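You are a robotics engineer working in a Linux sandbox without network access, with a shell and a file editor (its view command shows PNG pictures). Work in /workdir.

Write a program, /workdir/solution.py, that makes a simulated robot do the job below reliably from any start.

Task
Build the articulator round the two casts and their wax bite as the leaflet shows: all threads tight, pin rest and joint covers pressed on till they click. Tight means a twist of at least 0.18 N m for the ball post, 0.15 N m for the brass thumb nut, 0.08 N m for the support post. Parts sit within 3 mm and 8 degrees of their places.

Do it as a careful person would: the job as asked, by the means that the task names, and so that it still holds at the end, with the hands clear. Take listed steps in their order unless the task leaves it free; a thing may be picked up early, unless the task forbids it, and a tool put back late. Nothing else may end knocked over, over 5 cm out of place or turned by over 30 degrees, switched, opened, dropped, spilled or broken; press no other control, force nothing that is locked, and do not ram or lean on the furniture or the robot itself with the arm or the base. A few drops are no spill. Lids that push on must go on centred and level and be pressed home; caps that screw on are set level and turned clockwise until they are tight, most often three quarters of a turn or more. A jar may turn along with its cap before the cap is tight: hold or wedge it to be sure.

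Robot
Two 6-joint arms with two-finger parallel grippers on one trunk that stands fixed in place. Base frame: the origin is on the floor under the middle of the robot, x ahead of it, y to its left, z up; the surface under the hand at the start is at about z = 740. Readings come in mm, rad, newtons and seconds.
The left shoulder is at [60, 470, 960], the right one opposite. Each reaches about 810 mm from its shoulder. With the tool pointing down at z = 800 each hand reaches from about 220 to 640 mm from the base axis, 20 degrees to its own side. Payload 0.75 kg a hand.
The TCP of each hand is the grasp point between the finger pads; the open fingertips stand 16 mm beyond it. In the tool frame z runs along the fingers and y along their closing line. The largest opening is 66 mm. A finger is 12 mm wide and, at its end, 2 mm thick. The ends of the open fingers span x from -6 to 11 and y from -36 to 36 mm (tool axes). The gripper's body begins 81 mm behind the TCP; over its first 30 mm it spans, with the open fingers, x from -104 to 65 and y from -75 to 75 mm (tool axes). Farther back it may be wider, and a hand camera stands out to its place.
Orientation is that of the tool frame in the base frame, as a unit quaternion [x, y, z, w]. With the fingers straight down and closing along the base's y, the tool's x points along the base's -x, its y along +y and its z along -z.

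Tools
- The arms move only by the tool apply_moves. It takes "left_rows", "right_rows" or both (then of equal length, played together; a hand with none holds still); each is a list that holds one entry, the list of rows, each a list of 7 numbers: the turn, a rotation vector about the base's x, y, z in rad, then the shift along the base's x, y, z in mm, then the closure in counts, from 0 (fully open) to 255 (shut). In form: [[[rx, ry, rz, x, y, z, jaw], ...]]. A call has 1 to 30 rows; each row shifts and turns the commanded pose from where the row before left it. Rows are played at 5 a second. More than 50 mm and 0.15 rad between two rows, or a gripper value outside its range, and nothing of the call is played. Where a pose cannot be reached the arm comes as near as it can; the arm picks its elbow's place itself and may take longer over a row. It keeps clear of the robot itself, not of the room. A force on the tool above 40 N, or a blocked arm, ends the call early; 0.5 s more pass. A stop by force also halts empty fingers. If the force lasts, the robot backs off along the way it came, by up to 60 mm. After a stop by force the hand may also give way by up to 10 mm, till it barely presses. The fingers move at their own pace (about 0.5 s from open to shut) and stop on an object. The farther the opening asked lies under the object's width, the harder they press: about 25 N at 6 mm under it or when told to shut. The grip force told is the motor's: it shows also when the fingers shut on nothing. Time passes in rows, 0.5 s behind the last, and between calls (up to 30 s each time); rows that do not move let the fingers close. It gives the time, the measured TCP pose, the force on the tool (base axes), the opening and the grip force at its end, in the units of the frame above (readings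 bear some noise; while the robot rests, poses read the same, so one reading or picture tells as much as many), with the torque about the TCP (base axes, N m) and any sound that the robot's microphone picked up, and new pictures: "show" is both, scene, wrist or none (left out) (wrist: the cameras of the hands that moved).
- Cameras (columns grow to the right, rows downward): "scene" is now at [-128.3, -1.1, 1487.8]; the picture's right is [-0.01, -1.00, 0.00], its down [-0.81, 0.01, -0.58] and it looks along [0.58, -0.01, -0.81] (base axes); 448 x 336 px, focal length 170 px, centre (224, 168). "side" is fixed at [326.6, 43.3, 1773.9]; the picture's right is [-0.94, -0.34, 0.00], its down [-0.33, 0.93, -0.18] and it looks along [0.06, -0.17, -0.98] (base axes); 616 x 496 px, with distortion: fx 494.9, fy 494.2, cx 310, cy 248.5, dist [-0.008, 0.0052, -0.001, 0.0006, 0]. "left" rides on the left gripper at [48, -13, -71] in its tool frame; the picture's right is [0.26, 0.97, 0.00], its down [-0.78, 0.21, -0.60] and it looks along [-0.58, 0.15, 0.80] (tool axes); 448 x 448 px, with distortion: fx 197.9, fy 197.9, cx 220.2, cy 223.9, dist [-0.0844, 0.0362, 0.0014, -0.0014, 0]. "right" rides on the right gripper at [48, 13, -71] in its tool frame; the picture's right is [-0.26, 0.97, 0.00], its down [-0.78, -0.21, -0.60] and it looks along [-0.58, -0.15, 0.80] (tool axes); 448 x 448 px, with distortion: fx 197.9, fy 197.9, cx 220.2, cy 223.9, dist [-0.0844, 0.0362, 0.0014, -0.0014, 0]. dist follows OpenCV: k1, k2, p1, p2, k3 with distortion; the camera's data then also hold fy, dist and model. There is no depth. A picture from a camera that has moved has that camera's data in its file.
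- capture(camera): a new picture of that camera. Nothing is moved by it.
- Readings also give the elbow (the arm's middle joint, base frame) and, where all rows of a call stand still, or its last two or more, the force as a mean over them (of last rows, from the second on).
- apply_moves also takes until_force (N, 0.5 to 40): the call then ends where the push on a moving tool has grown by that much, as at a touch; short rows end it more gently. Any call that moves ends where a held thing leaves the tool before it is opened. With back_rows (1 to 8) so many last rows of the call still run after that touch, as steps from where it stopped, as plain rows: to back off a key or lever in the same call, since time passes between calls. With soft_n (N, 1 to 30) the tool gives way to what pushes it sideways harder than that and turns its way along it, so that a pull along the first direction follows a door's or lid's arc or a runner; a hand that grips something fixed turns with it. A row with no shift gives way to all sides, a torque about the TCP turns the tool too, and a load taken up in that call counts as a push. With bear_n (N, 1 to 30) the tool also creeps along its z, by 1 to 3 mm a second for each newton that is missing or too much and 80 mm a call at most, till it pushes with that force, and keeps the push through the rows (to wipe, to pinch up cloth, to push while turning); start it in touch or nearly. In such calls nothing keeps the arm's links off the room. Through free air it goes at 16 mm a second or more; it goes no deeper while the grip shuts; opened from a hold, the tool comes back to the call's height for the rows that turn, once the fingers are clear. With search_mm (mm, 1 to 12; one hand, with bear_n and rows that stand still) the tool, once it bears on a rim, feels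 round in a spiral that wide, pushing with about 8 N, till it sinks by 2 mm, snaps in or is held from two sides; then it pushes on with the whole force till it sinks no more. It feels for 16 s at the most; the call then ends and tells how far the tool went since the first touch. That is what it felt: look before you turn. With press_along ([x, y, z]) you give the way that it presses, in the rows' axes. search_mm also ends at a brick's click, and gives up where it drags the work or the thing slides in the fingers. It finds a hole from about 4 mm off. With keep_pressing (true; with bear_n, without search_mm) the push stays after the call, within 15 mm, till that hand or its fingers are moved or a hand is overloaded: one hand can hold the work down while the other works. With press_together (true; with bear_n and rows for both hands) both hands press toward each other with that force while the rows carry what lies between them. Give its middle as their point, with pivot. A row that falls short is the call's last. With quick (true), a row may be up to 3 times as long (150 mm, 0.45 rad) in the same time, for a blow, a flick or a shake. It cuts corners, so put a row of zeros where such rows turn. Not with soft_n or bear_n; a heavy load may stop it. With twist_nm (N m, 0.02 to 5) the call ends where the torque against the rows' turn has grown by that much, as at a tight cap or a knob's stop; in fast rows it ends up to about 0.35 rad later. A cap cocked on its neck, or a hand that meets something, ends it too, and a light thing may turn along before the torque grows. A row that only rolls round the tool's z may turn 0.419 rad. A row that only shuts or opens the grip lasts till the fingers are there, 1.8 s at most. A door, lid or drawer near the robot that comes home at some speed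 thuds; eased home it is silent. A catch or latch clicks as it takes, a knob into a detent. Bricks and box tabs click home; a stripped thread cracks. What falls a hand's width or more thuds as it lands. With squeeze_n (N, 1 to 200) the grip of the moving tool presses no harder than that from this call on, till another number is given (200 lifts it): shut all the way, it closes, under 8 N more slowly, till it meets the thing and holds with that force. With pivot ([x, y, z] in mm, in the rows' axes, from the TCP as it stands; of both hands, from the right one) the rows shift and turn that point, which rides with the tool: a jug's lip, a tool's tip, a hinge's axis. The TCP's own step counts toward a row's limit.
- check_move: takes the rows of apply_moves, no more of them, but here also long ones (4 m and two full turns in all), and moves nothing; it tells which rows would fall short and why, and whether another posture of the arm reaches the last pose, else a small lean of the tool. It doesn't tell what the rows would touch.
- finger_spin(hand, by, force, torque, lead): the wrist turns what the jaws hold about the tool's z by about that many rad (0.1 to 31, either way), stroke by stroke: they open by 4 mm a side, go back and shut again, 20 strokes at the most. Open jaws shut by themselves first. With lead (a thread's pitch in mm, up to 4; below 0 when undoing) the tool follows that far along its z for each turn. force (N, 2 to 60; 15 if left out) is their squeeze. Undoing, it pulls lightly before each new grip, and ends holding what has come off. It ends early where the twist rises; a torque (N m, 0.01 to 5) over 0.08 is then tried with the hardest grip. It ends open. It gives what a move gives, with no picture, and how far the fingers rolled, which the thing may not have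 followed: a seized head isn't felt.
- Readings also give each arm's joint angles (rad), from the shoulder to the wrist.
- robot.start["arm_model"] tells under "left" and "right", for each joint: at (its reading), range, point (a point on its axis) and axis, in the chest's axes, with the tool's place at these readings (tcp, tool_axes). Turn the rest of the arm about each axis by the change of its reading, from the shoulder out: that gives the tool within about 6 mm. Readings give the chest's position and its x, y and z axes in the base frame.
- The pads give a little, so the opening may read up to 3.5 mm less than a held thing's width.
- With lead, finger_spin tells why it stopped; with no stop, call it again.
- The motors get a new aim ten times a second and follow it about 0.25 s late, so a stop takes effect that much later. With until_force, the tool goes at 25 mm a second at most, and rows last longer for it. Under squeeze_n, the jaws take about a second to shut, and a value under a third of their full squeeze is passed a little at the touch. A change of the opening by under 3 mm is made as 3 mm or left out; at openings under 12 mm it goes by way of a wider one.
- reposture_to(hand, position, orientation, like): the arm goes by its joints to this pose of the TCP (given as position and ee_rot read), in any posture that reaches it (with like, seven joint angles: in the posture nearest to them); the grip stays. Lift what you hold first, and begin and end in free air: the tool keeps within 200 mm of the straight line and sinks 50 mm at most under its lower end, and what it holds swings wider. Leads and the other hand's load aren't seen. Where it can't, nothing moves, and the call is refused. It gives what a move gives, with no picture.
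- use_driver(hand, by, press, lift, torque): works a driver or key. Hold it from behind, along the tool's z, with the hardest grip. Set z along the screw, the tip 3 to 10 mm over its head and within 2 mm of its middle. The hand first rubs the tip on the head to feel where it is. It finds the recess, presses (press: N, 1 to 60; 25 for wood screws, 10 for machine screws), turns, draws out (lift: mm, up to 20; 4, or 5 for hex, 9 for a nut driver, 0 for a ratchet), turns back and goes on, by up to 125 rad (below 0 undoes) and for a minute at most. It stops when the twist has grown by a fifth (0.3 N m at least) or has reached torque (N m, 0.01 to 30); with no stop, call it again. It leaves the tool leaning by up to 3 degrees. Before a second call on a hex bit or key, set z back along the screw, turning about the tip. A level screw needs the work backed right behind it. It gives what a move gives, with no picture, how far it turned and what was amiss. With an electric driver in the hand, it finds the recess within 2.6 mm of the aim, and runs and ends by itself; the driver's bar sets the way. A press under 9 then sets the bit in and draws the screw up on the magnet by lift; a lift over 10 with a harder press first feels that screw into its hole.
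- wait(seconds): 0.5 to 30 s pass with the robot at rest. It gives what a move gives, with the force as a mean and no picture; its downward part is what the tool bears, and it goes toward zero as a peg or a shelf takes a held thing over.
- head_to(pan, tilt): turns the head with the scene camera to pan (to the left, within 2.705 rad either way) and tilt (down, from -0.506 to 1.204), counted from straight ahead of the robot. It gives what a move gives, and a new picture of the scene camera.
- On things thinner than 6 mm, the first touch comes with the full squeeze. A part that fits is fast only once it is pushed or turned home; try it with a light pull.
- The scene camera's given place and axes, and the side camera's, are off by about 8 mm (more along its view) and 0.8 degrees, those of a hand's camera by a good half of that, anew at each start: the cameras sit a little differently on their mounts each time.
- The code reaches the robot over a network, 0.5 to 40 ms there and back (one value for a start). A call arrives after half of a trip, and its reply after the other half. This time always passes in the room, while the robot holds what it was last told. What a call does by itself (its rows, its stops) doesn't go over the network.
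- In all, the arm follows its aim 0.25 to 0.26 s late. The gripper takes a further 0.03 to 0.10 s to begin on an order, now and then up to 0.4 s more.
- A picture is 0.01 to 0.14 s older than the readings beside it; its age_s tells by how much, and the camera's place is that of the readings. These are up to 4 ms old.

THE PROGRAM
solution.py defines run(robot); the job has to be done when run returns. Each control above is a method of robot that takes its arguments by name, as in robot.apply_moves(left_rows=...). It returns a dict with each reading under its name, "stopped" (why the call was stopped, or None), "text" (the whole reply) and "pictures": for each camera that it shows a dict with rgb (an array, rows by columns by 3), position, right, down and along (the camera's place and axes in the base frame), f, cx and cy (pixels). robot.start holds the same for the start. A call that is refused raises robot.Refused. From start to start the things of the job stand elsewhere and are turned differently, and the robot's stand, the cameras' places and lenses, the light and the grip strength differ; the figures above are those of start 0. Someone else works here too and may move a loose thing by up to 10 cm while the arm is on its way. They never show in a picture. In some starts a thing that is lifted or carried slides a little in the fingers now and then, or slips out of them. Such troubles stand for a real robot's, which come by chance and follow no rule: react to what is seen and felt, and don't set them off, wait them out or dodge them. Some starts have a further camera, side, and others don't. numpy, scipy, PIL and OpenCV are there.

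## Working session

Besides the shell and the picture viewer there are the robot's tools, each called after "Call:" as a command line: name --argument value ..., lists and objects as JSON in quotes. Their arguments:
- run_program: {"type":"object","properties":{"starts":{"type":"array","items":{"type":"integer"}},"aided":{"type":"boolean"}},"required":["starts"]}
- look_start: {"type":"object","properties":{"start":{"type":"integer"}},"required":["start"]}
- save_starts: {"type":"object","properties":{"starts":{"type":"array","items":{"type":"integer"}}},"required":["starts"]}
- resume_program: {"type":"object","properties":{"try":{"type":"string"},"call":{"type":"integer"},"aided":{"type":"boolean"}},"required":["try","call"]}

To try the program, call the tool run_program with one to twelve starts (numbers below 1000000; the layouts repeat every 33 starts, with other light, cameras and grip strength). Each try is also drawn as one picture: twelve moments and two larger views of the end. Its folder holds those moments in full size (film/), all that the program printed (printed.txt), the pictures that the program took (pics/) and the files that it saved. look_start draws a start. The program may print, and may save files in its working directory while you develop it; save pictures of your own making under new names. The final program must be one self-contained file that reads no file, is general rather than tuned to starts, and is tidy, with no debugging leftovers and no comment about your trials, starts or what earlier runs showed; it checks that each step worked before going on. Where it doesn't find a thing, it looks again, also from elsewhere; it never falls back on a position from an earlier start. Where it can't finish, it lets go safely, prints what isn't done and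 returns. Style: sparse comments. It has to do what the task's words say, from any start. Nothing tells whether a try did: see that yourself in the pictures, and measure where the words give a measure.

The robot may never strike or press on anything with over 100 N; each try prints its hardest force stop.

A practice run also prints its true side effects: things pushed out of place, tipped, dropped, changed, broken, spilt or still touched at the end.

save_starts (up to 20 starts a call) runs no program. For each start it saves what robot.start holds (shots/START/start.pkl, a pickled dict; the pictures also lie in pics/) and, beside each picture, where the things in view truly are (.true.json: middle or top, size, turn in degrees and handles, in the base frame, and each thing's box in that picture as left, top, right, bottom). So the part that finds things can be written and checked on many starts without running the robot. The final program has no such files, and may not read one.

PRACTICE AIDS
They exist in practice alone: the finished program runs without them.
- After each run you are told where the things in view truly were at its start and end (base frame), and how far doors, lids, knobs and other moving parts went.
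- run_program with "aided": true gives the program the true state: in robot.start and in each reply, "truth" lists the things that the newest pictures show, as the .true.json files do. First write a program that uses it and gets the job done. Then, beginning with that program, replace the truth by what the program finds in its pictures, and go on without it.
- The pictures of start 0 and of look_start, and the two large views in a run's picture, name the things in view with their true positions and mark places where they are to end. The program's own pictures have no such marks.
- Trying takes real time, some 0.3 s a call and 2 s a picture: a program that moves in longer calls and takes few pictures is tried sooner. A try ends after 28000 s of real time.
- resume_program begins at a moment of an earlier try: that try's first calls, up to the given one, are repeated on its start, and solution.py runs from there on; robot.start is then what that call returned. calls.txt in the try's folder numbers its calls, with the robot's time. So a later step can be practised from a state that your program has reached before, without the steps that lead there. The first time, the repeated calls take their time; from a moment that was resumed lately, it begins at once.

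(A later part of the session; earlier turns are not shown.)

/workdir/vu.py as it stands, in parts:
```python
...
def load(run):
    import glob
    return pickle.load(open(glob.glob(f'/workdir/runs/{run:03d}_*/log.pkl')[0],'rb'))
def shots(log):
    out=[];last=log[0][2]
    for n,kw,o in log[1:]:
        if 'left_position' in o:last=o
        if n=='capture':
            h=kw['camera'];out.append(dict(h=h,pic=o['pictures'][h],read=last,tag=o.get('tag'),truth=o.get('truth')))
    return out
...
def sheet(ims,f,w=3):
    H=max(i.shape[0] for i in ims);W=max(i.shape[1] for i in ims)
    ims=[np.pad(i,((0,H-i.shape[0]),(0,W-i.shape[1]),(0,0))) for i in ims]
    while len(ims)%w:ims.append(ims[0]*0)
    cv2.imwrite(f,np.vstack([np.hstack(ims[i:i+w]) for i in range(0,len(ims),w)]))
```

```bash
cd /workdir; cat fitfinger.py fitfinger2.py rect.py; ls v runs runs/005_start1 runs/005_start1/pics start0/pics shots/1 shots/1/pics; cat shots/1/pics/000_scene.true.json | head -c 3000
```

```text
from vu import *
from kin import *
from scipy.optimize import least_squares
from scipy.sparse import lil_matrix
np.set_printoptions(precision=2,suppress=True,linewidth=200)
NOM={'left':pose(rot([-0.5438,-0.4187,1.2641]),[48.3,-12.8,-70.2]),'right':pose(rot([-0.4483,-0.5821,1.7594]),[48.3,12.8,-70.2])}
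K=np.array([[197.9,0,220.2],[0,197.9,223.9],[0,0,1]]);D=np.array([-0.0844,0.0362,0.0014,-0.0014,0])
def proj(P):
    x,y=P[:,0]/P[:,2],P[:,1]/P[:,2];r=x*x+y*y;k=1+D[0]*r+D[1]*r*r
    return np.c_[(x*k+2*D[2]*x*y+D[3]*(r+2*x*x))*197.9+220.2,(y*k+D[2]*(r+2*y*y)+2*D[3]*x*y)*197.9+223.9]
def unproj(u): 
    m=cv2.undistortPointsIter(np.array(u,float).reshape(-1,1,2),K,D,None,None,(3,30,1e-9))[:,0];return np.c_[m,np.ones(len(m))]
def cam(h,x): return NOM[h]@pose(rot(x[3:]),x[:3])
if __name__=='__main__':
    C=NOM['right'].copy();C[:3,3]=[47.86,12.69-1.8,-70.42-3.3]
    def plane(u,v,sg,w):
        r=C[:3,:3]@unproj([[u,v]])[0];r[1]*=sg;p=C[:3,3]*[1,sg,1]-[0,w/2,0]
        n=np.array([0,1,.1]);t=(1.6-n@p)/(n@r);return (p+t*r).round(1)
    for u,v in [(158,198.5),(165,213),(150,300),(137,372),(130,392),(150,229),(118,383),(84,301),(73,268),(22,333),(70,358)]:print((u,v),plane(u,v,-1,66))
    for u,v in [(288,166.5),(288,184.5),(340,283),(385,362),(304.5,195.5),(396.5,358.5),(382,206)]:print((u,v),plane(u,v,1,66))
    def pl(sg,w,a,b):
        r=unproj([a,b])@C[:3,:3].T;r[:,1]*=sg;p=C[:3,3]*[1,sg,1]-[0,w/2,0];n=np.cross(r[0],r[1]);n/=np.linalg.norm(n);return n,n@p
    def line(obs,ax,vals):
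        A=[pl(*o) for o in obs]
        for v in vals: print('  ',np.linalg.lstsq(np.array([a[0] for a in A]+[np.eye(3)[ax]*10]),np.array([a[1] for a in A]+[v*10]),rcond=None)[0])
    print('E2');line([(-1,66,(165,213),(137,372)),(1,66,(288,184.5),(385,362)),(-1,19,(206.5,203),(197,380))],2,[16,-50])
    print('E3');line([(-1,66,(158,198.5),(30,274)),(1,66,(288,166.5),(447,182)),(-1,19,(200.5,187.5),(95,259)),(1,19,(239,177.5),(352,208))],2,[16,-35])
    print('E4');line([(-1,0,(95,257),(160,248)),(1,0,(240,231),(320,213)),(1,35,(320,215),(447,190)),(-1,35,(25,270),(70,265))],1,[10,30])
    print('E5 far inner wall');line([(-1,66,(132,248),(95,315)),(-1,19,(156,292),(144,345)),(-1,35,(150,268),(128,330)),(1,66,(385,250),(435,298))],2,[0,-40])
    for u,v in [(60,300),(95,257),(65,342)]:print(np.round(unproj([[u,v]])@C[:3,:3].T,2))
from fitfinger import *
from scipy.ndimage import map_coordinates
# shape params
P0=np.array([7.3,-1.4, -1.0,-0.3,-26.3,7.0, 7.2,2.0,17.2,24.6, 14.,-50.,11.5])
def edges(P,w,C):
    out=[]
    for sg in (-1,1):
        L=[((P[0]-1.5,0,16),(P[1]+1.5,0,16),3,(0,0,1)),((P[2],P[3],16),(P[4],P[5],-50),24,(-1,0,0)),((P[6],P[7],16),(P[8],P[9],-35),20,(1,0,1))]
        c=np.array([P[10],0,P[11]]);v=C[:3,3]*[1,0,1]-c;d=np.linalg.norm(v);a=np.arctan2(v[2],v[0])+np.arccos(P[12]/d);n=np.array([np.cos(a),0,np.sin(a)]);s=c+n*P[12]
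        L.append((s+[0,20,0],s+[0,30,0],6,n))
        for k,(a,b,n,o) in enumerate(L):
            a=np.array(a,float);b=np.array(b,float);t=np.linspace(*((0,1) if k in(0,3) else (.04,.95 if k==1 else .75)),n)[:,None]
            m=np.array([1,sg,1]);out.append(np.c_[(a+(b-a)*t+[0,w/2,0])*m,np.tile((b-a)*m/np.linalg.norm(b-a),(n,1)),np.tile(np.array(o)*m,(n,1)),np.full(n,k)])
    return np.vstack(out)
def toc(C,P): return (P-C[:3,3])@C[:3,:3]
def frame(E,C):
    u=proj(toc(C,E[:,:3]));t=proj(toc(C,E[:,:3]+E[:,3:6]*.01))-u;t/=np.linalg.norm(t,axis=1)[:,None];n=np.c_[-t[:,1],t[:,0]]
    o=proj(toc(C,E[:,:3]+E[:,6:9]*.01))-u;n*=np.sign((o*n).sum(1))[:,None];return u,t,n
def measure(g,E,C,R):
    u,t,n=frame(E,C);s=np.arange(-R-3,R+3.01,.5)
    pr=0
    for k in (-1,0,1):
        p=u[:,None]+n[:,None]*s[None,:,None]+t[:,None]*k
        pr=pr+map_coordinates(g,[p[...,1],p[...,0]],order=1,mode='nearest')/3
    d=(pr[:,4:]-pr[:,:-4]);ss=s[2:-2];sc=d*(pr[:,:-4]<.55);sc[:,np.abs(ss)>R]=0
    j=sc.argmax(1);i=np.arange(len(u));ok=(sc[i,j]>.12)&(u>4).all(1)&(u<443).all(1)
    gr=np.diff(pr,axis=1).clip(0);gs=(s[1:]+s[:-1])/2;pos=ss[j]
    for _ in range(3):
        wt=gr*np.exp(-.5*((gs[None]-pos[:,None])/1.5)**2);pos=(wt*gs).sum(1)/(wt.sum(1)+1e-9)
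    return u+n*pos[:,None],n,ok
views=[]
for s in range(33):
    d=pickle.load(open(f'shots/{s}/start.pkl','rb'))
    for h in SH: views.append((h,(s,h),66.,d['pictures'][h]['rgb']))
for sh in shots(load(5))[:4]+shots(load(5))[6:9]: views.append(('right',(1,'right'),sh['read']['right_gripper_width'],sh['pic']['rgb']))
keys=sorted({v[1] for v in views});X=np.zeros((len(keys),6));G=[]
for v in views:
    g=v[3].astype(np.float32).mean(2);g/=np.percentile(g,65);G.append(g)
P=P0.copy()
for v,g in list(zip(views,G))[:66]:
    gb=cv2.GaussianBlur(np.minimum(g,.6),(0,0),2);best=(-1,0)
    rng=np.random.default_rng(0);x=np.zeros(6)
    for sc in (1,.4,.15):
        for c in x[:3]+rng.normal(size=(250,3))*[3,3,8]*sc:
            C=cam(v[0],np.r_[c,0,0,0]);E=edges(P,v[2],C);u,t,n=frame(E,C)
            f=lambda p:map_coordinates(gb,p.T[::-1],order=1,mode='nearest')
            r=((f(u+3*n)-f(u-3*n))*(u>0).all(1)*(u<447).all(1)).sum()
            if r>best[0]:best=(r,c)
        x[:3]=best[1]
    X[keys.index(v[1])]=x
for R in (6,4,3,2,2):
    M=[measure(g,edges(P,v[2],cam(v[0],X[keys.index(v[1])])),cam(v[0],X[keys.index(v[1])]),R) for v,g in zip(views,G)]
    def res1(P,x,v,m):
        C=cam(v[0],x);u=proj(toc(C,edges(P,v[2],C)[:,:3]));return (((u-m[0])*m[1]).sum(1)*m[2])/.25
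    for it in range(3):
        n=len(P)+X.size;H=np.zeros((n,n));b=np.zeros(n);rs=[]
        for v,m in zip(views,M):
            k=keys.index(v[1]);x=X[k];r=res1(P,x,v,m);J=np.array([(res1(P+e[:len(P)],x+e[len(P):],v,m)-r)/1e-4 for e in np.eye(len(P)+6)*1e-4]).T
            w=1/(1+(r/2)**2);idx=np.r_[:len(P),len(P)+6*k:len(P)+6*k+6];H[np.ix_(idx,idx)]+=J.T@(J*w[:,None]);b[idx]+=J.T@(w*r);rs.append(r[m[2]]*.25)
        pr=np.r_[np.full(len(P),1.5),np.tile([2.5,2.5,6,.006,.006,.006],len(keys))]
        H+=np.diag(1/pr**2);b+=np.r_[P-P0,X.ravel()]/pr**2
        d=-np.linalg.solve(H,b);P+=d[:len(P)];X+=d[len(P):].reshape(-1,6)
    r=np.concatenate(rs);print(R,len(r),np.median(abs(r)),(abs(r)>1).mean(),P)
Xd=X*[1,1,1,57.3,57.3,57.3]
for h in SH:
    i=[k for k,v in enumerate(keys) if v[1]==h];print(h,Xd[i].mean(0),Xd[i].std(0),abs(Xd[i]).max(0))
print([ (k,x) for k,x in zip(keys,Xd) if k[0]<3])
k=len(P);print(np.sqrt(np.diag(np.linalg.inv(H[k:k+6,k:k+6])))*[1,1,1,57.3,57.3,57.3])
pickle.dump((P,keys,X),open('finger.pkl','wb'))
ims=[]
for i in (1,5,8,68):
    v=views[i];C=cam(v[0],X[keys.index(v[1])]);u=proj(toc(C,edges(P,v[2],C)[:,:3]));a=crop(v[3],0,150,448,448,2,.6,0)
    for p,ok in zip(u,M[i][2]):cv2.circle(a,(int((p[0]+.5)*2),int((p[1]-149.5)*2)),2,(0,255,0) if ok else (0,0,255),-1)
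    ims.append(a)
sheet(ims,'v/a.png',2)
from fitfinger import *
P,keys,X=pickle.load(open('finger.pkl','rb'))
def camw(sh,start=1): return read_T(sh['read'],sh['h'])@cam(sh['h'],X[keys.index((start,sh['h']))])
def rect(rgb,C,c,yaw,z,hw,hh,s=4,g=.7):
    xs=np.arange(-hw,hw,1/s);ys=np.arange(hh,-hh,-1/s);x,y=np.meshgrid(xs,ys);Pw=np.c_[x.ravel(),y.ravel(),0*x.ravel()]@rz(np.radians(yaw)).T+[c[0],c[1],z]
    u=proj((Pw-C[:3,3])@C[:3,:3]).astype(np.float32).reshape(*x.shape,2)
    a=cv2.remap(rgb[...,::-1].copy(),u[...,0],u[...,1],cv2.INTER_CUBIC);a=(255*(a/255.)**g).astype(np.uint8)
    for X_ in range(-(hw//10)*10,hw,10):
        for Y_ in range(-(hh//10)*10,hh,10):cv2.circle(a,(int((X_+hw)*s),int((hh-Y_)*s)),2 if X_==0 or Y_==0 else 1,(0,255,255),-1)
    return a
runs:
002_start1
004_start1
005_start1

runs/005_start1:
calls.txt
film
film.png
log.pkl
pics
printed.txt
solution.py

runs/005_start1/pics:
000_left.json
000_left.png
000_right.json
000_right.png
000_scene.json
000_scene.png
000_side.json
000_side.png
078_right.json
078_right.png
081_right.json
081_right.png
083_right.json
083_right.png
085_right.json
085_right.png
088_right.json
088_right.png
090_right.json
090_right.png
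092_right.json
092_right.png
095_right.json
095_right.png
097_right.json
097_right.png
101_right.json
101_right.png
103_right.json
103_right.png
106_right.json
106_right.png
109_right.json
109_right.png
112_right.json
112_right.png
114_right.json
114_right.png
118_right.json
118_right.png
120_right.json
120_right.png
123_right.json
123_right.png
126_right.json
126_right.png
129_right.json
129_right.png
131_right.json
131_right.png
135_right.json
135_right.png
137_right.json
137_right.png
140_right.json
140_right.png
144_right.json
144_right.png
146_right.json
146_right.png
150_right.json
150_right.png
153_right.json
153_right.png
155_right.json
155_right.png
157_right.json
157_right.png
159_right.json
159_right.png
162_right.json
162_right.png
164_right.json
164_right.png
166_right.json
166_right.png
169_right.json
169_right.png
171_right.json
171_right.png
174_left.json
174_left.png
176_left.json
176_left.png
179_left.json
179_left.png
181_left.json
181_left.png
183_left.json
183_left.png
185_left.json
185_left.png
187_left.json
187_left.png
189_left.json
189_left.png
192_left.json
192_left.png
194_left.json
194_left.png
196_left.json
196_left.png

shots/1:
pics
start.pkl

shots/1/pics:
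000_left.json
000_left.png
000_left.true.json
000_right.json
000_right.png
000_right.true.json
000_scene.json
000_scene.png
000_scene.true.json
000_side.json
000_side.png
000_side.true.json

start0/pics:
000_left.json
000_left.png
000_right.json
000_right.png
000_scene.json
000_scene.png
000_side.json
000_side.png

v:
a.png
b.png
c.png
{"time_s": 0.0, "things": [{"name": "articulator base", "centre": [528.0, -129.0, 794.0], "size": [144.0, 165.0, 108.0], "yaw": -88.0, "tilt": 0, "foot_top_z": [740.0, 848.0], "box": [206, 147, 234, 186]}, {"name": "pillar", "centre": [528.0, 185.0, 781.0], "size": [20.0, 20.0, 70.0], "yaw": -90.0, "tilt": 0, "foot_top_z": [746.0, 816.0], "box": [153, 171, 161, 183]}, {"name": "pillar", "centre": [476.0, 185.0, 781.0], "size": [20.0, 20.0, 70.0], "yaw": -90.0, "tilt": 0, "foot_top_z": [746.0, 816.0], "box": [153, 179, 161, 192]}, {"name": "cross bar", "centre": [354.0, 77.0, 746.0], "size": [140.0, 24.0, 12.0], "yaw": -62.0, "tilt": 0, "foot_top_z": [740.0, 752.0], "box": [167, 198, 198, 221]}, {"name": "green mounting plate", "centre": [371.0, -423.0, 747.0], "size": [56.0, 56.0, 15.0], "yaw": -87.0, "tilt": 0, "foot_top_z": [740.0, 755.0], "box": [283, 183, 296, 194]}, {"name": "plaster block", "centre": [552.0, -337.0, 751.0], "size": [58.0, 52.0, 22.0], "yaw": -104.0, "tilt": 0, "foot_top_z": [740.0, 762.0], "box": [255, 159, 266, 168]}, {"name": "lower cast", "centre": [488.0, -426.0, 752.0], "size": [58.0, 52.0, 24.0], "yaw": -106.0, "tilt": 0, "foot_top_z": [740.0, 764.0], "box": [275, 165, 287, 175]}, {"name": "wax bite", "centre": [332.0, -277.0, 745.0], "size": [59.0, 45.0, 11.0], "yaw": -91.0, "tilt": 0, "foot_top_z": [740.0, 751.0], "box": [255, 195, 268, 205]}, {"name": "upper cast", "centre": [458.0, -300.0, 754.0], "size": [58.0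, 52.0, 29.0], "yaw": -107.0, "tilt": 0, "foot_top_z": [740.0, 769.0], "box": [253, 172, 265, 182]}, {"name": "plaster block", "centre": [484.0, -545.0, 751.0], "size": [58.0, 52.0, 22.0], "yaw": -87.0, "tilt": 0, "foot_top_z": [740.0, 762.0], "box": [296, 162, 309, 172]}, {"name": "red mounting plate", "centre": [621.0, -439.0, 756.0], "size": [56.0, 56.0, 32.0], "yaw": -99.0, "tilt": 0, "foot_top_z": [740.0, 772.0], "box": [269, 149, 279, 157]}, {"name": "upper arm", "centre": [516.0, 58.0, 751.0], "size": [140.0, 155.0, 22.0], "yaw": -92.0, "tilt": 0, "foot_top_z": [740.0, 762.0], "box": [171, 170, 198, 194]}, {"name": "guide pin", "centre": [579.0, 186.0, 812.0], "size": [16.0, 16.0, 131.0], "yaw": -90.0, "tilt": 2, "foot_top_z": [746.0, 878.0]}, {"name": "ball post", "centre": [378.0, -66.0, 758.0], "size": [26.0, 26.0, 36.0], "yaw": -112.0, "tilt": 0, "foot_top_z": [740.0, 776.0], "box": [212, 195, 218, 202]}, {"name": "ball post", "centre": [398.0, -152.0, 758.0], "size": [26.0, 26.0, 36.0], "yaw": -118.0, "tilt": 0, "foot_top_z": [740.0, 776.0]}, {"name": "pin rest", "centre": [335.0, -133.0, 748.0], "size": [34.0, 34.0, 16.0], "yaw": -111.0, "tilt": 0, "foot_top_z": [740.0, 756.0], "box": [227, 200, 235, 209]}]}
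```

View /workdir/runs/005_start1/film.png

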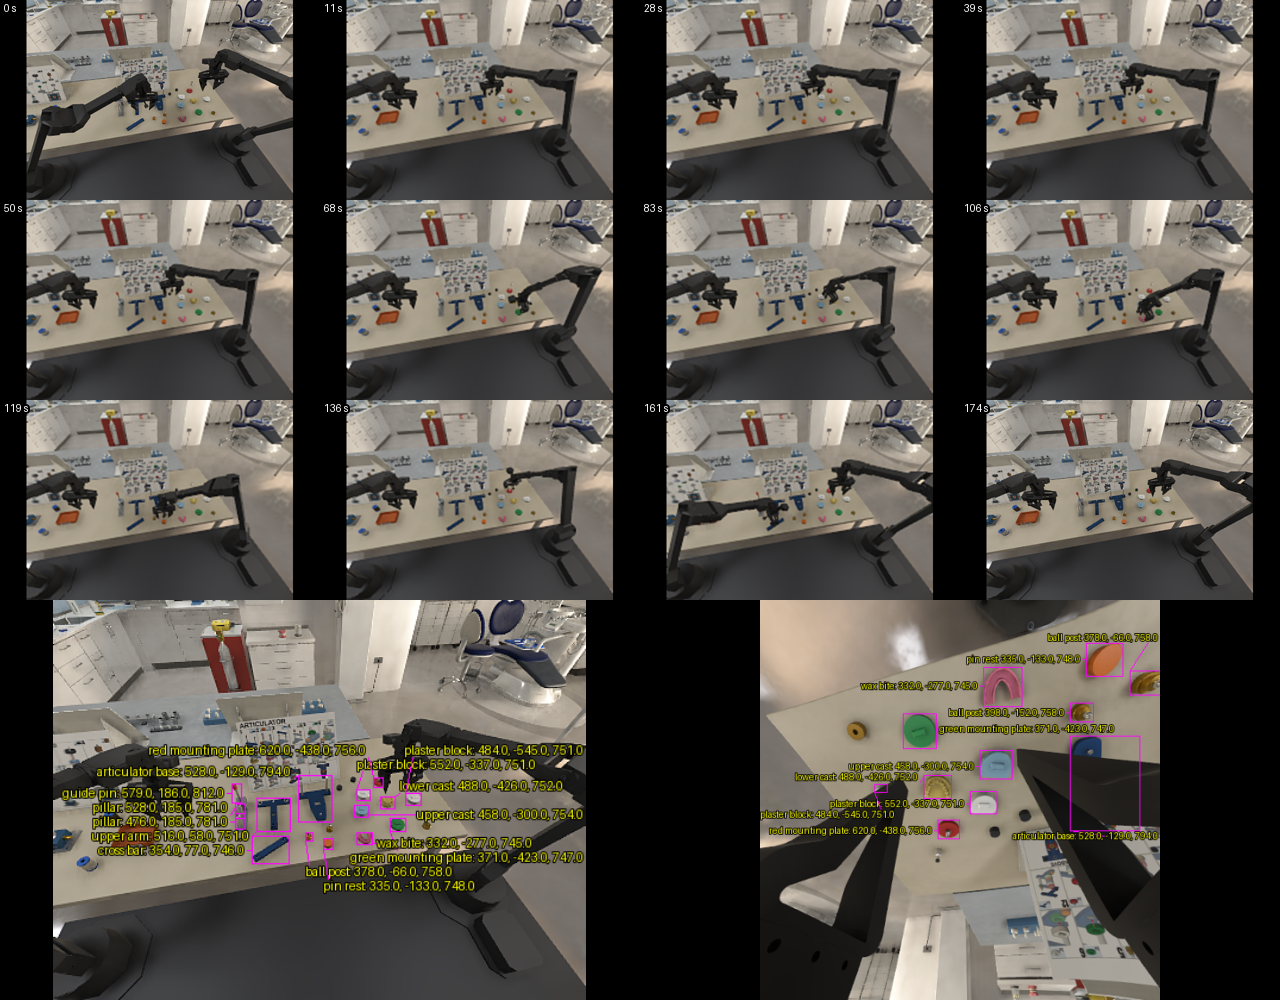

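```bash
cd /workdir; ls runs/004_start1/pics runs/002_start1 runs/004_start1/film; cat runs/005_start1/printed.txt | head -40
```

```text
runs/002_start1:
pics

runs/004_start1/film:
00_0s.png
01_6s.png
02_6s.png
03_12s.png
04_12s.png
05_19s.png
06_19s.png
07_24s.png
08_24s.png
09_29s.png
10_29s.png
11_31s.png

runs/004_start1/pics:
000_left.json
000_left.png
000_right.json
000_right.png
000_scene.json
000_scene.png
000_side.json
000_side.png
002_side.json
002_side.png
004_right.json
004_right.png
007_right.json
007_right.png
009_right.json
009_right.png
011_right.json
011_right.png
013_right.json
013_right.png
015_right.json
015_right.png
018_right.json
018_right.png
020_right.json
020_right.png
022_right.json
022_right.png
027_left.json
027_left.png
029_left.json
029_left.png
031_left.json
031_left.png
034_left.json
034_left.png
036_left.json
036_left.png
038_left.json
038_left.png
040_left.json
040_left.png
042_left.json
042_left.png
045_left.json
045_left.png
{'stopped': None, 'text': 'every row is in reach', 'every row is in reach': '', 'truth': [{'name': 'articulator base', 'centre': [528.0, -129.0, 794.0], 'size': [144.0, 165.0, 108.0], 'yaw': -88.0, 'tilt': 0, 'foot_top_z': [740.0, 848.0]}, {'name': 'pillar', 'centre': [528.0, 185.0, 781.0], 'size': [20.0, 20.0, 70.0], 'yaw': -90.0, 'tilt': 0, 'foot_top_z': [746.0, 816.0]}, {'name': 'pillar', 'centre': [476.0, 185.0, 781.0], 'size': [20.0, 20.0, 70.0], 'yaw': -90.0, 'tilt': 0, 'foot_top_z': [746.0, 816.0]}, {'name': 'cross bar', 'centre': [354.0, 77.0, 746.0], 'size': [140.0, 24.0, 12.0], 'yaw': -62.0, 'tilt': 0, 'foot_top_z': [740.0, 752.0]}, {'name': 'green mounting plate', 'centre': [371.0, -423.0, 747.0], 'size': [56.0, 56.0, 15.0], 'yaw': -87.0, 'tilt': 0, 'foot_top_z': [740.0, 755.0]}, {'name': 'plaster block',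 'centre': [552.0, -337.0, 751.0], 'size': [58.0, 52.0, 22.0], 'yaw': -104.0, 'tilt': 0, 'foot_top_z': [740.0, 762.0]}, {'name': 'lower cast', 'centre': [488.0, -426.0, 752.0], 'size': [58.0, 52.0, 24.0], 'yaw': -106.0, 'tilt': 0, 'foot_top_z': [740.0, 764.0]}, {'name': 'wax bite', 'centre': [332.0, -277.0, 745.0], 'size': [59.0, 45.0, 11.0], 'yaw': -91.0, 'tilt': 0, 'foot_top_z': [740.0, 751.0]}, {'name': 'upper cast', 'centre': [458.0, -300.0, 754.0], 'size': [58.0, 52.0, 29.0], 'yaw': -107.0, 'tilt': 0, 'foot_top_z': [740.0, 769.0]}, {'name': 'plaster block', 'centre': [484.0, -545.0, 751.0], 'size': [58.0, 52.0, 22.0], 'yaw': -87.0, 'tilt': 0, 'foot_top_z': [740.0, 762.0]}, {'name': 'red mounting plate', 'centre': [621.0, -439.0, 756.0], 'size': [56.0, 56.0, 32.0], 'yaw': -99.0, 'tilt': 0, 'foot_top_z': [740.0, 772.0]}, {'name': 'upper arm', 'centre': [516.0, 58.0, 751.0], 'size': [140.0, 155.0, 22.0], 'yaw': -92.0, 'tilt': 0, 'foot_top_z': [740.0, 762.0]}, {'name': 'guide pin', 'centre': [579.0, 186.0, 812.0], 'size': [16.0, 16.0, 131.0], 'yaw': -90.0, 'tilt': 2, 'foot_top_z': [746.0, 878.0]}, {'name': 'ball post', 'centre': [378.0, -66.0, 758.0], 'size': [26.0, 26.0, 36.0], 'yaw': -112.0, 'tilt': 0, 'foot_top_z': [740.0, 776.0]}, {'name': 'ball post', 'centre': [398.0, -152.0, 758.0], 'size': [26.0, 26.0, 36.0], 'yaw': -118.0, 'tilt': 0, 'foot_top_z': [740.0, 776.0]}, {'name': 'pin rest', 'centre': [335.0, -133.0, 748.0], 'size': [34.0, 34.0, 16.0], 'yaw': -111.0, 'tilt': 0, 'foot_top_z': [740.0, 756.0]}], 'pictures': {}, 'tag': ''}
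{'stopped': None, 'text': 'right hand would fall short: row 1 (row 1: the arm is stretched; short by 341.0 mm and 0.0 rad; no clear posture reaches the last pose from here)', 'right hand would fall short': 'row 1 (row 1: the arm is stretched; short by 341.0 mm and 0.0 rad; no clear posture reaches the last pose from here)', 'truth': [{'name': 'articulator base', 'centre': [528.0, -129.0, 794.0], 'size': [144.0, 165.0, 108.0], 'yaw': -88.0, 'tilt': 0, 'foot_top_z': [740.0, 848.0]}, {'name': 'pillar', 'centre': [528.0, 185.0, 781.0], 'size': [20.0, 20.0, 70.0], 'yaw': -90.0, 'tilt': 0, 'foot_top_z': [746.0, 816.0]}, {'name': 'pillar', 'centre': [476.0, 185.0, 781.0], 'size': [20.0, 20.0, 70.0], 'yaw': -90.0, 'tilt': 0, 'foot_top_z': [746.0, 816.0]}, {'name': 'cross bar', 'centre': [354.0, 77.0, 746.0], 'size': [140.0, 24.0, 12.0], 'yaw': -62.0, 'tilt': 0, 'foot_top_z': [740.0, 752.0]}, {'name': 'green mounting plate', 'centre': [371.0, -423.0, 747.0], 'size': [56.0, 56.0, 15.0], 'yaw': -87.0, 'tilt': 0, 'foot_top_z': [740.0, 755.0]}, {'name': 'plaster block', 'centre': [552.0, -337.0, 751.0], 'size': [58.0, 52.0, 22.0], 'yaw': -104.0, 'tilt': 0, 'foot_top_z': [740.0, 762.0]}, {'name': 'lower cast', 'centre': [488.0, -426.0, 752.0], 'size': [58.0, 52.0, 24.0], 'yaw': -106.0, 'tilt': 0, 'foot_top_z': [740.0, 764.0]}, {'name': 'wax bite', 'centre': [332.0, -277.0, 745.0], 'size': [59.0, 45.0, 11.0], 'yaw': -91.0, 'tilt': 0, 'foot_top_z': [740.0, 751.0]}, {'name': 'upper cast', 'centre': [458.0, -300.0, 754.0], 'size': [58.0, 52.0, 29.0], 'yaw': -107.0, 'tilt': 0, 'foot_top_z': [740.0, 769.0]}, {'name': 'plaster block', 'centre': [484.0, -545.0, 751.0], 'size': [58.0, 52.0, 22.0], 'yaw': -87.0, 'tilt': 0, 'foot_top_z': [740.0, 762.0]}, {'name': 'red mounting plate', 'centre':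 [621.0, -439.0, 756.0], 'size': [56.0, 56.0, 32.0], 'yaw': -99.0, 'tilt': 0, 'foot_top_z': [740.0, 772.0]}, {'name': 'upper arm', 'centre': [516.0, 58.0, 751.0], 'size': [140.0, 155.0, 22.0], 'yaw': -92.0, 'tilt': 0, 'foot_top_z': [740.0, 762.0]}, {'name': 'guide pin', 'centre': [579.0, 186.0, 812.0], 'size': [16.0, 16.0, 131.0], 'yaw': -90.0, 'tilt': 2, 'foot_top_z': [746.0, 878.0]}, {'name': 'ball post', 'centre': [378.0, -66.0, 758.0], 'size': [26.0, 26.0, 36.0], 'yaw': -112.0, 'tilt': 0, 'foot_top_z': [740.0, 776.0]}, {'name': 'ball post', 'centre': [398.0, -152.0, 758.0], 'size': [26.0, 26.0, 36.0], 'yaw': -118.0, 'tilt': 0, 'foot_top_z': [740.0, 776.0]}, {'name': 'pin rest', 'centre': [335.0, -133.0, 748.0], 'size': [34.0, 34.0, 16.0], 'yaw': -111.0, 'tilt': 0, 'foot_top_z': [740.0, 756.0]}], 'pictures': {}, 'tag': ''}
time: 3.4
left_position: [351.1, 298.3, 1000.2]
left_ee_rot: [0.0, 1.0, 0.0, -0.01]
left_ft_force: [7.1, -5.1, 1.6]
left_ft_torque: [0.12, 0.1, 0.0]
left_gripper_width: 66.0
left_grasp_force: 0.1
left_joint angles: [0.527, -0.04, 0.0, 1.819, 0.01, 1.379, 0.525]
left_elbow: [100.9, 446.1, 1262.0]
right_position: [426.1, -204.3, 944.1]
right_ee_rot: [0.001, 1.0, -0.006, -0.011]
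right_ft_force: [-7.1, -4.8, -0.8]
right_ft_torque: [-0.1, 0.15, 0.0]
right_gripper_width: 66.0
right_grasp_force: 0.2
right_joint angles: [0.627, 0.379, 0.0, 1.438, 0.003, 1.351, 0.627]
right_elbow: [195.0, -372.1, 1217.1]
chest position: [0.2, 0.1, 960.0]
chest axes: [[1.0, 0.0001, 0.0], [-0.0001, 1.0, 0.0], [0.0, 0.0, 1.0]]
head pan, tilt: [-0.182, 0.833]
```

```bash
cd /workdir; python3 -c "
from vu import *
import glob
fs=sorted(glob.glob('runs/004_start1/pics/0[0-9][1-9]_[rl]*.png')+glob.glob('runs/004_start1/pics/0[1-9]0_[rl]*.png'))
ims=[]
for f in fs:
    a=cv2.imread(f)[::-1,::-1].copy();a=cv2.resize(a,(300,300),interpolation=cv2.INTER_AREA);cv2.putText(a,f[-13:-4],(5,15),0,.5,(0,255,255));ims.append(a)
sheet(ims,'v/a.png',5)
"
```

```text
(no output)
```

View /workdir/v/a.png

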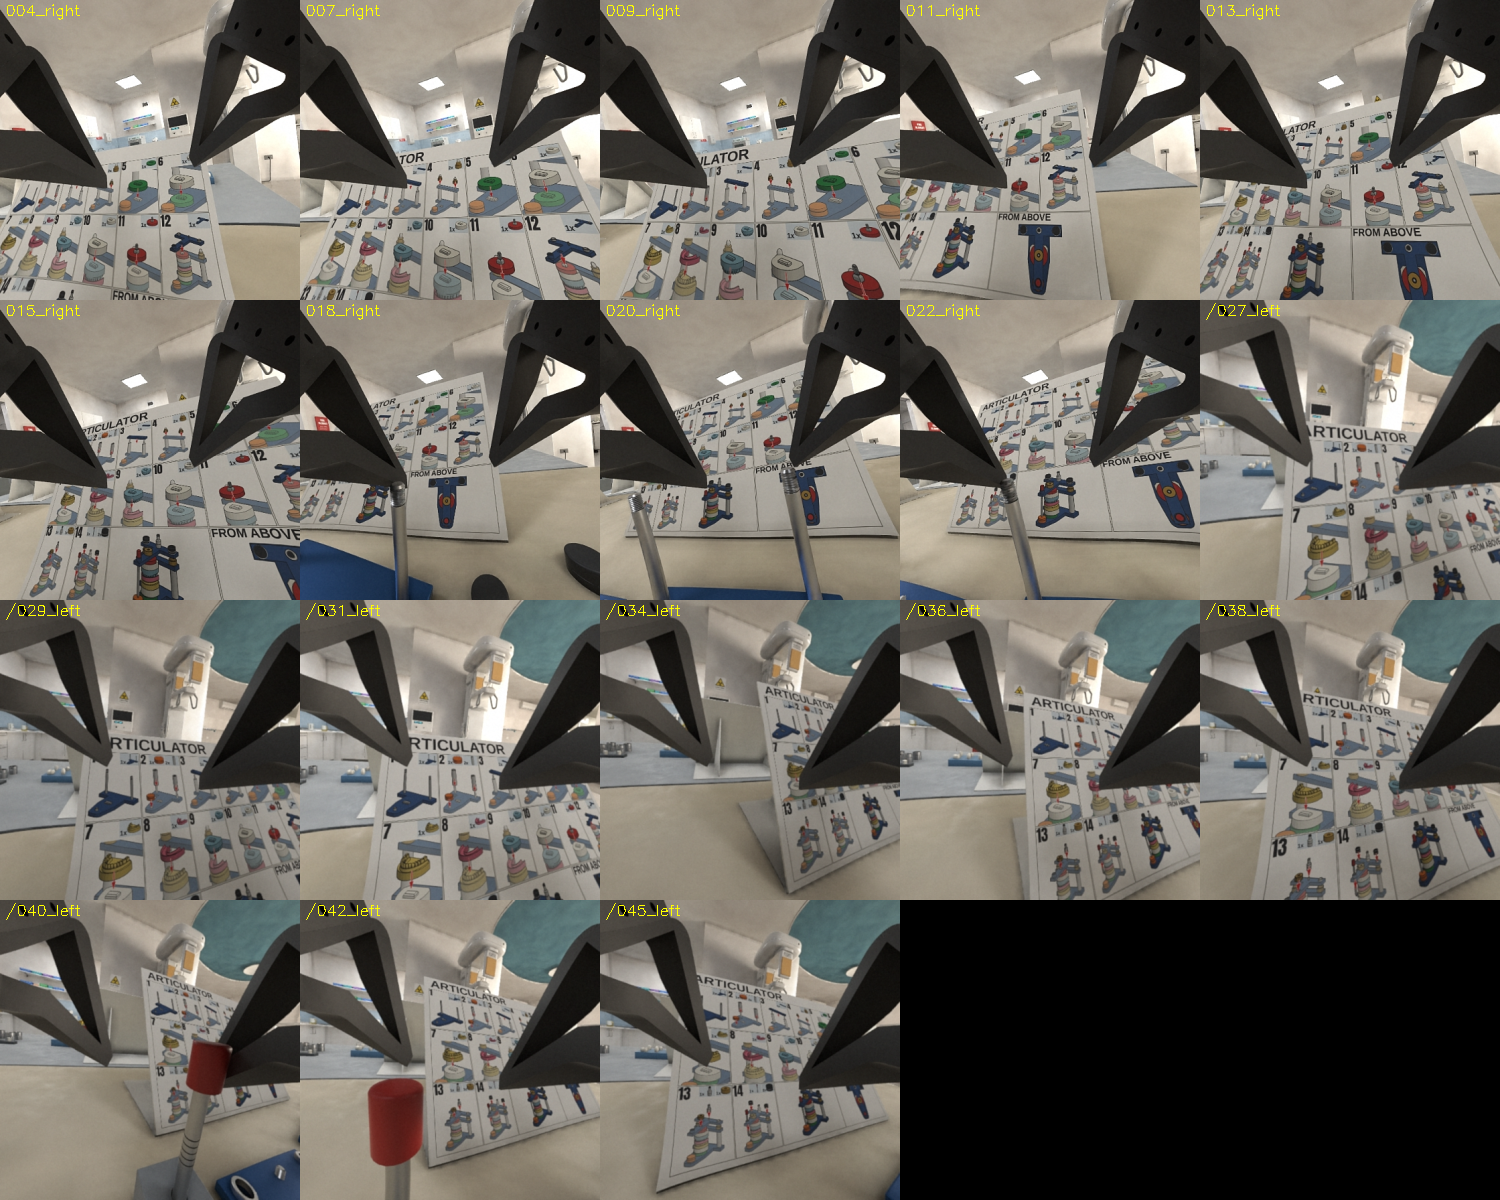

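```bash
cd /workdir; python3 -c "
from vu import *
S=shots(load(5))
ims=[]
for i in (6,10,13,15,19,21,24,26,27,30,32,33,38,39,41,44,45,46):
    a=S[i]['pic']['rgb'][::-1,::-1,::-1].copy();cv2.putText(a,str(i),(5,15),0,.5,(0,255,255));ims.append(a)
sheet(ims[:9],'v/a.png',3);sheet(ims[9:],'v/b.png',3)
"
```

```text
(no output)
```

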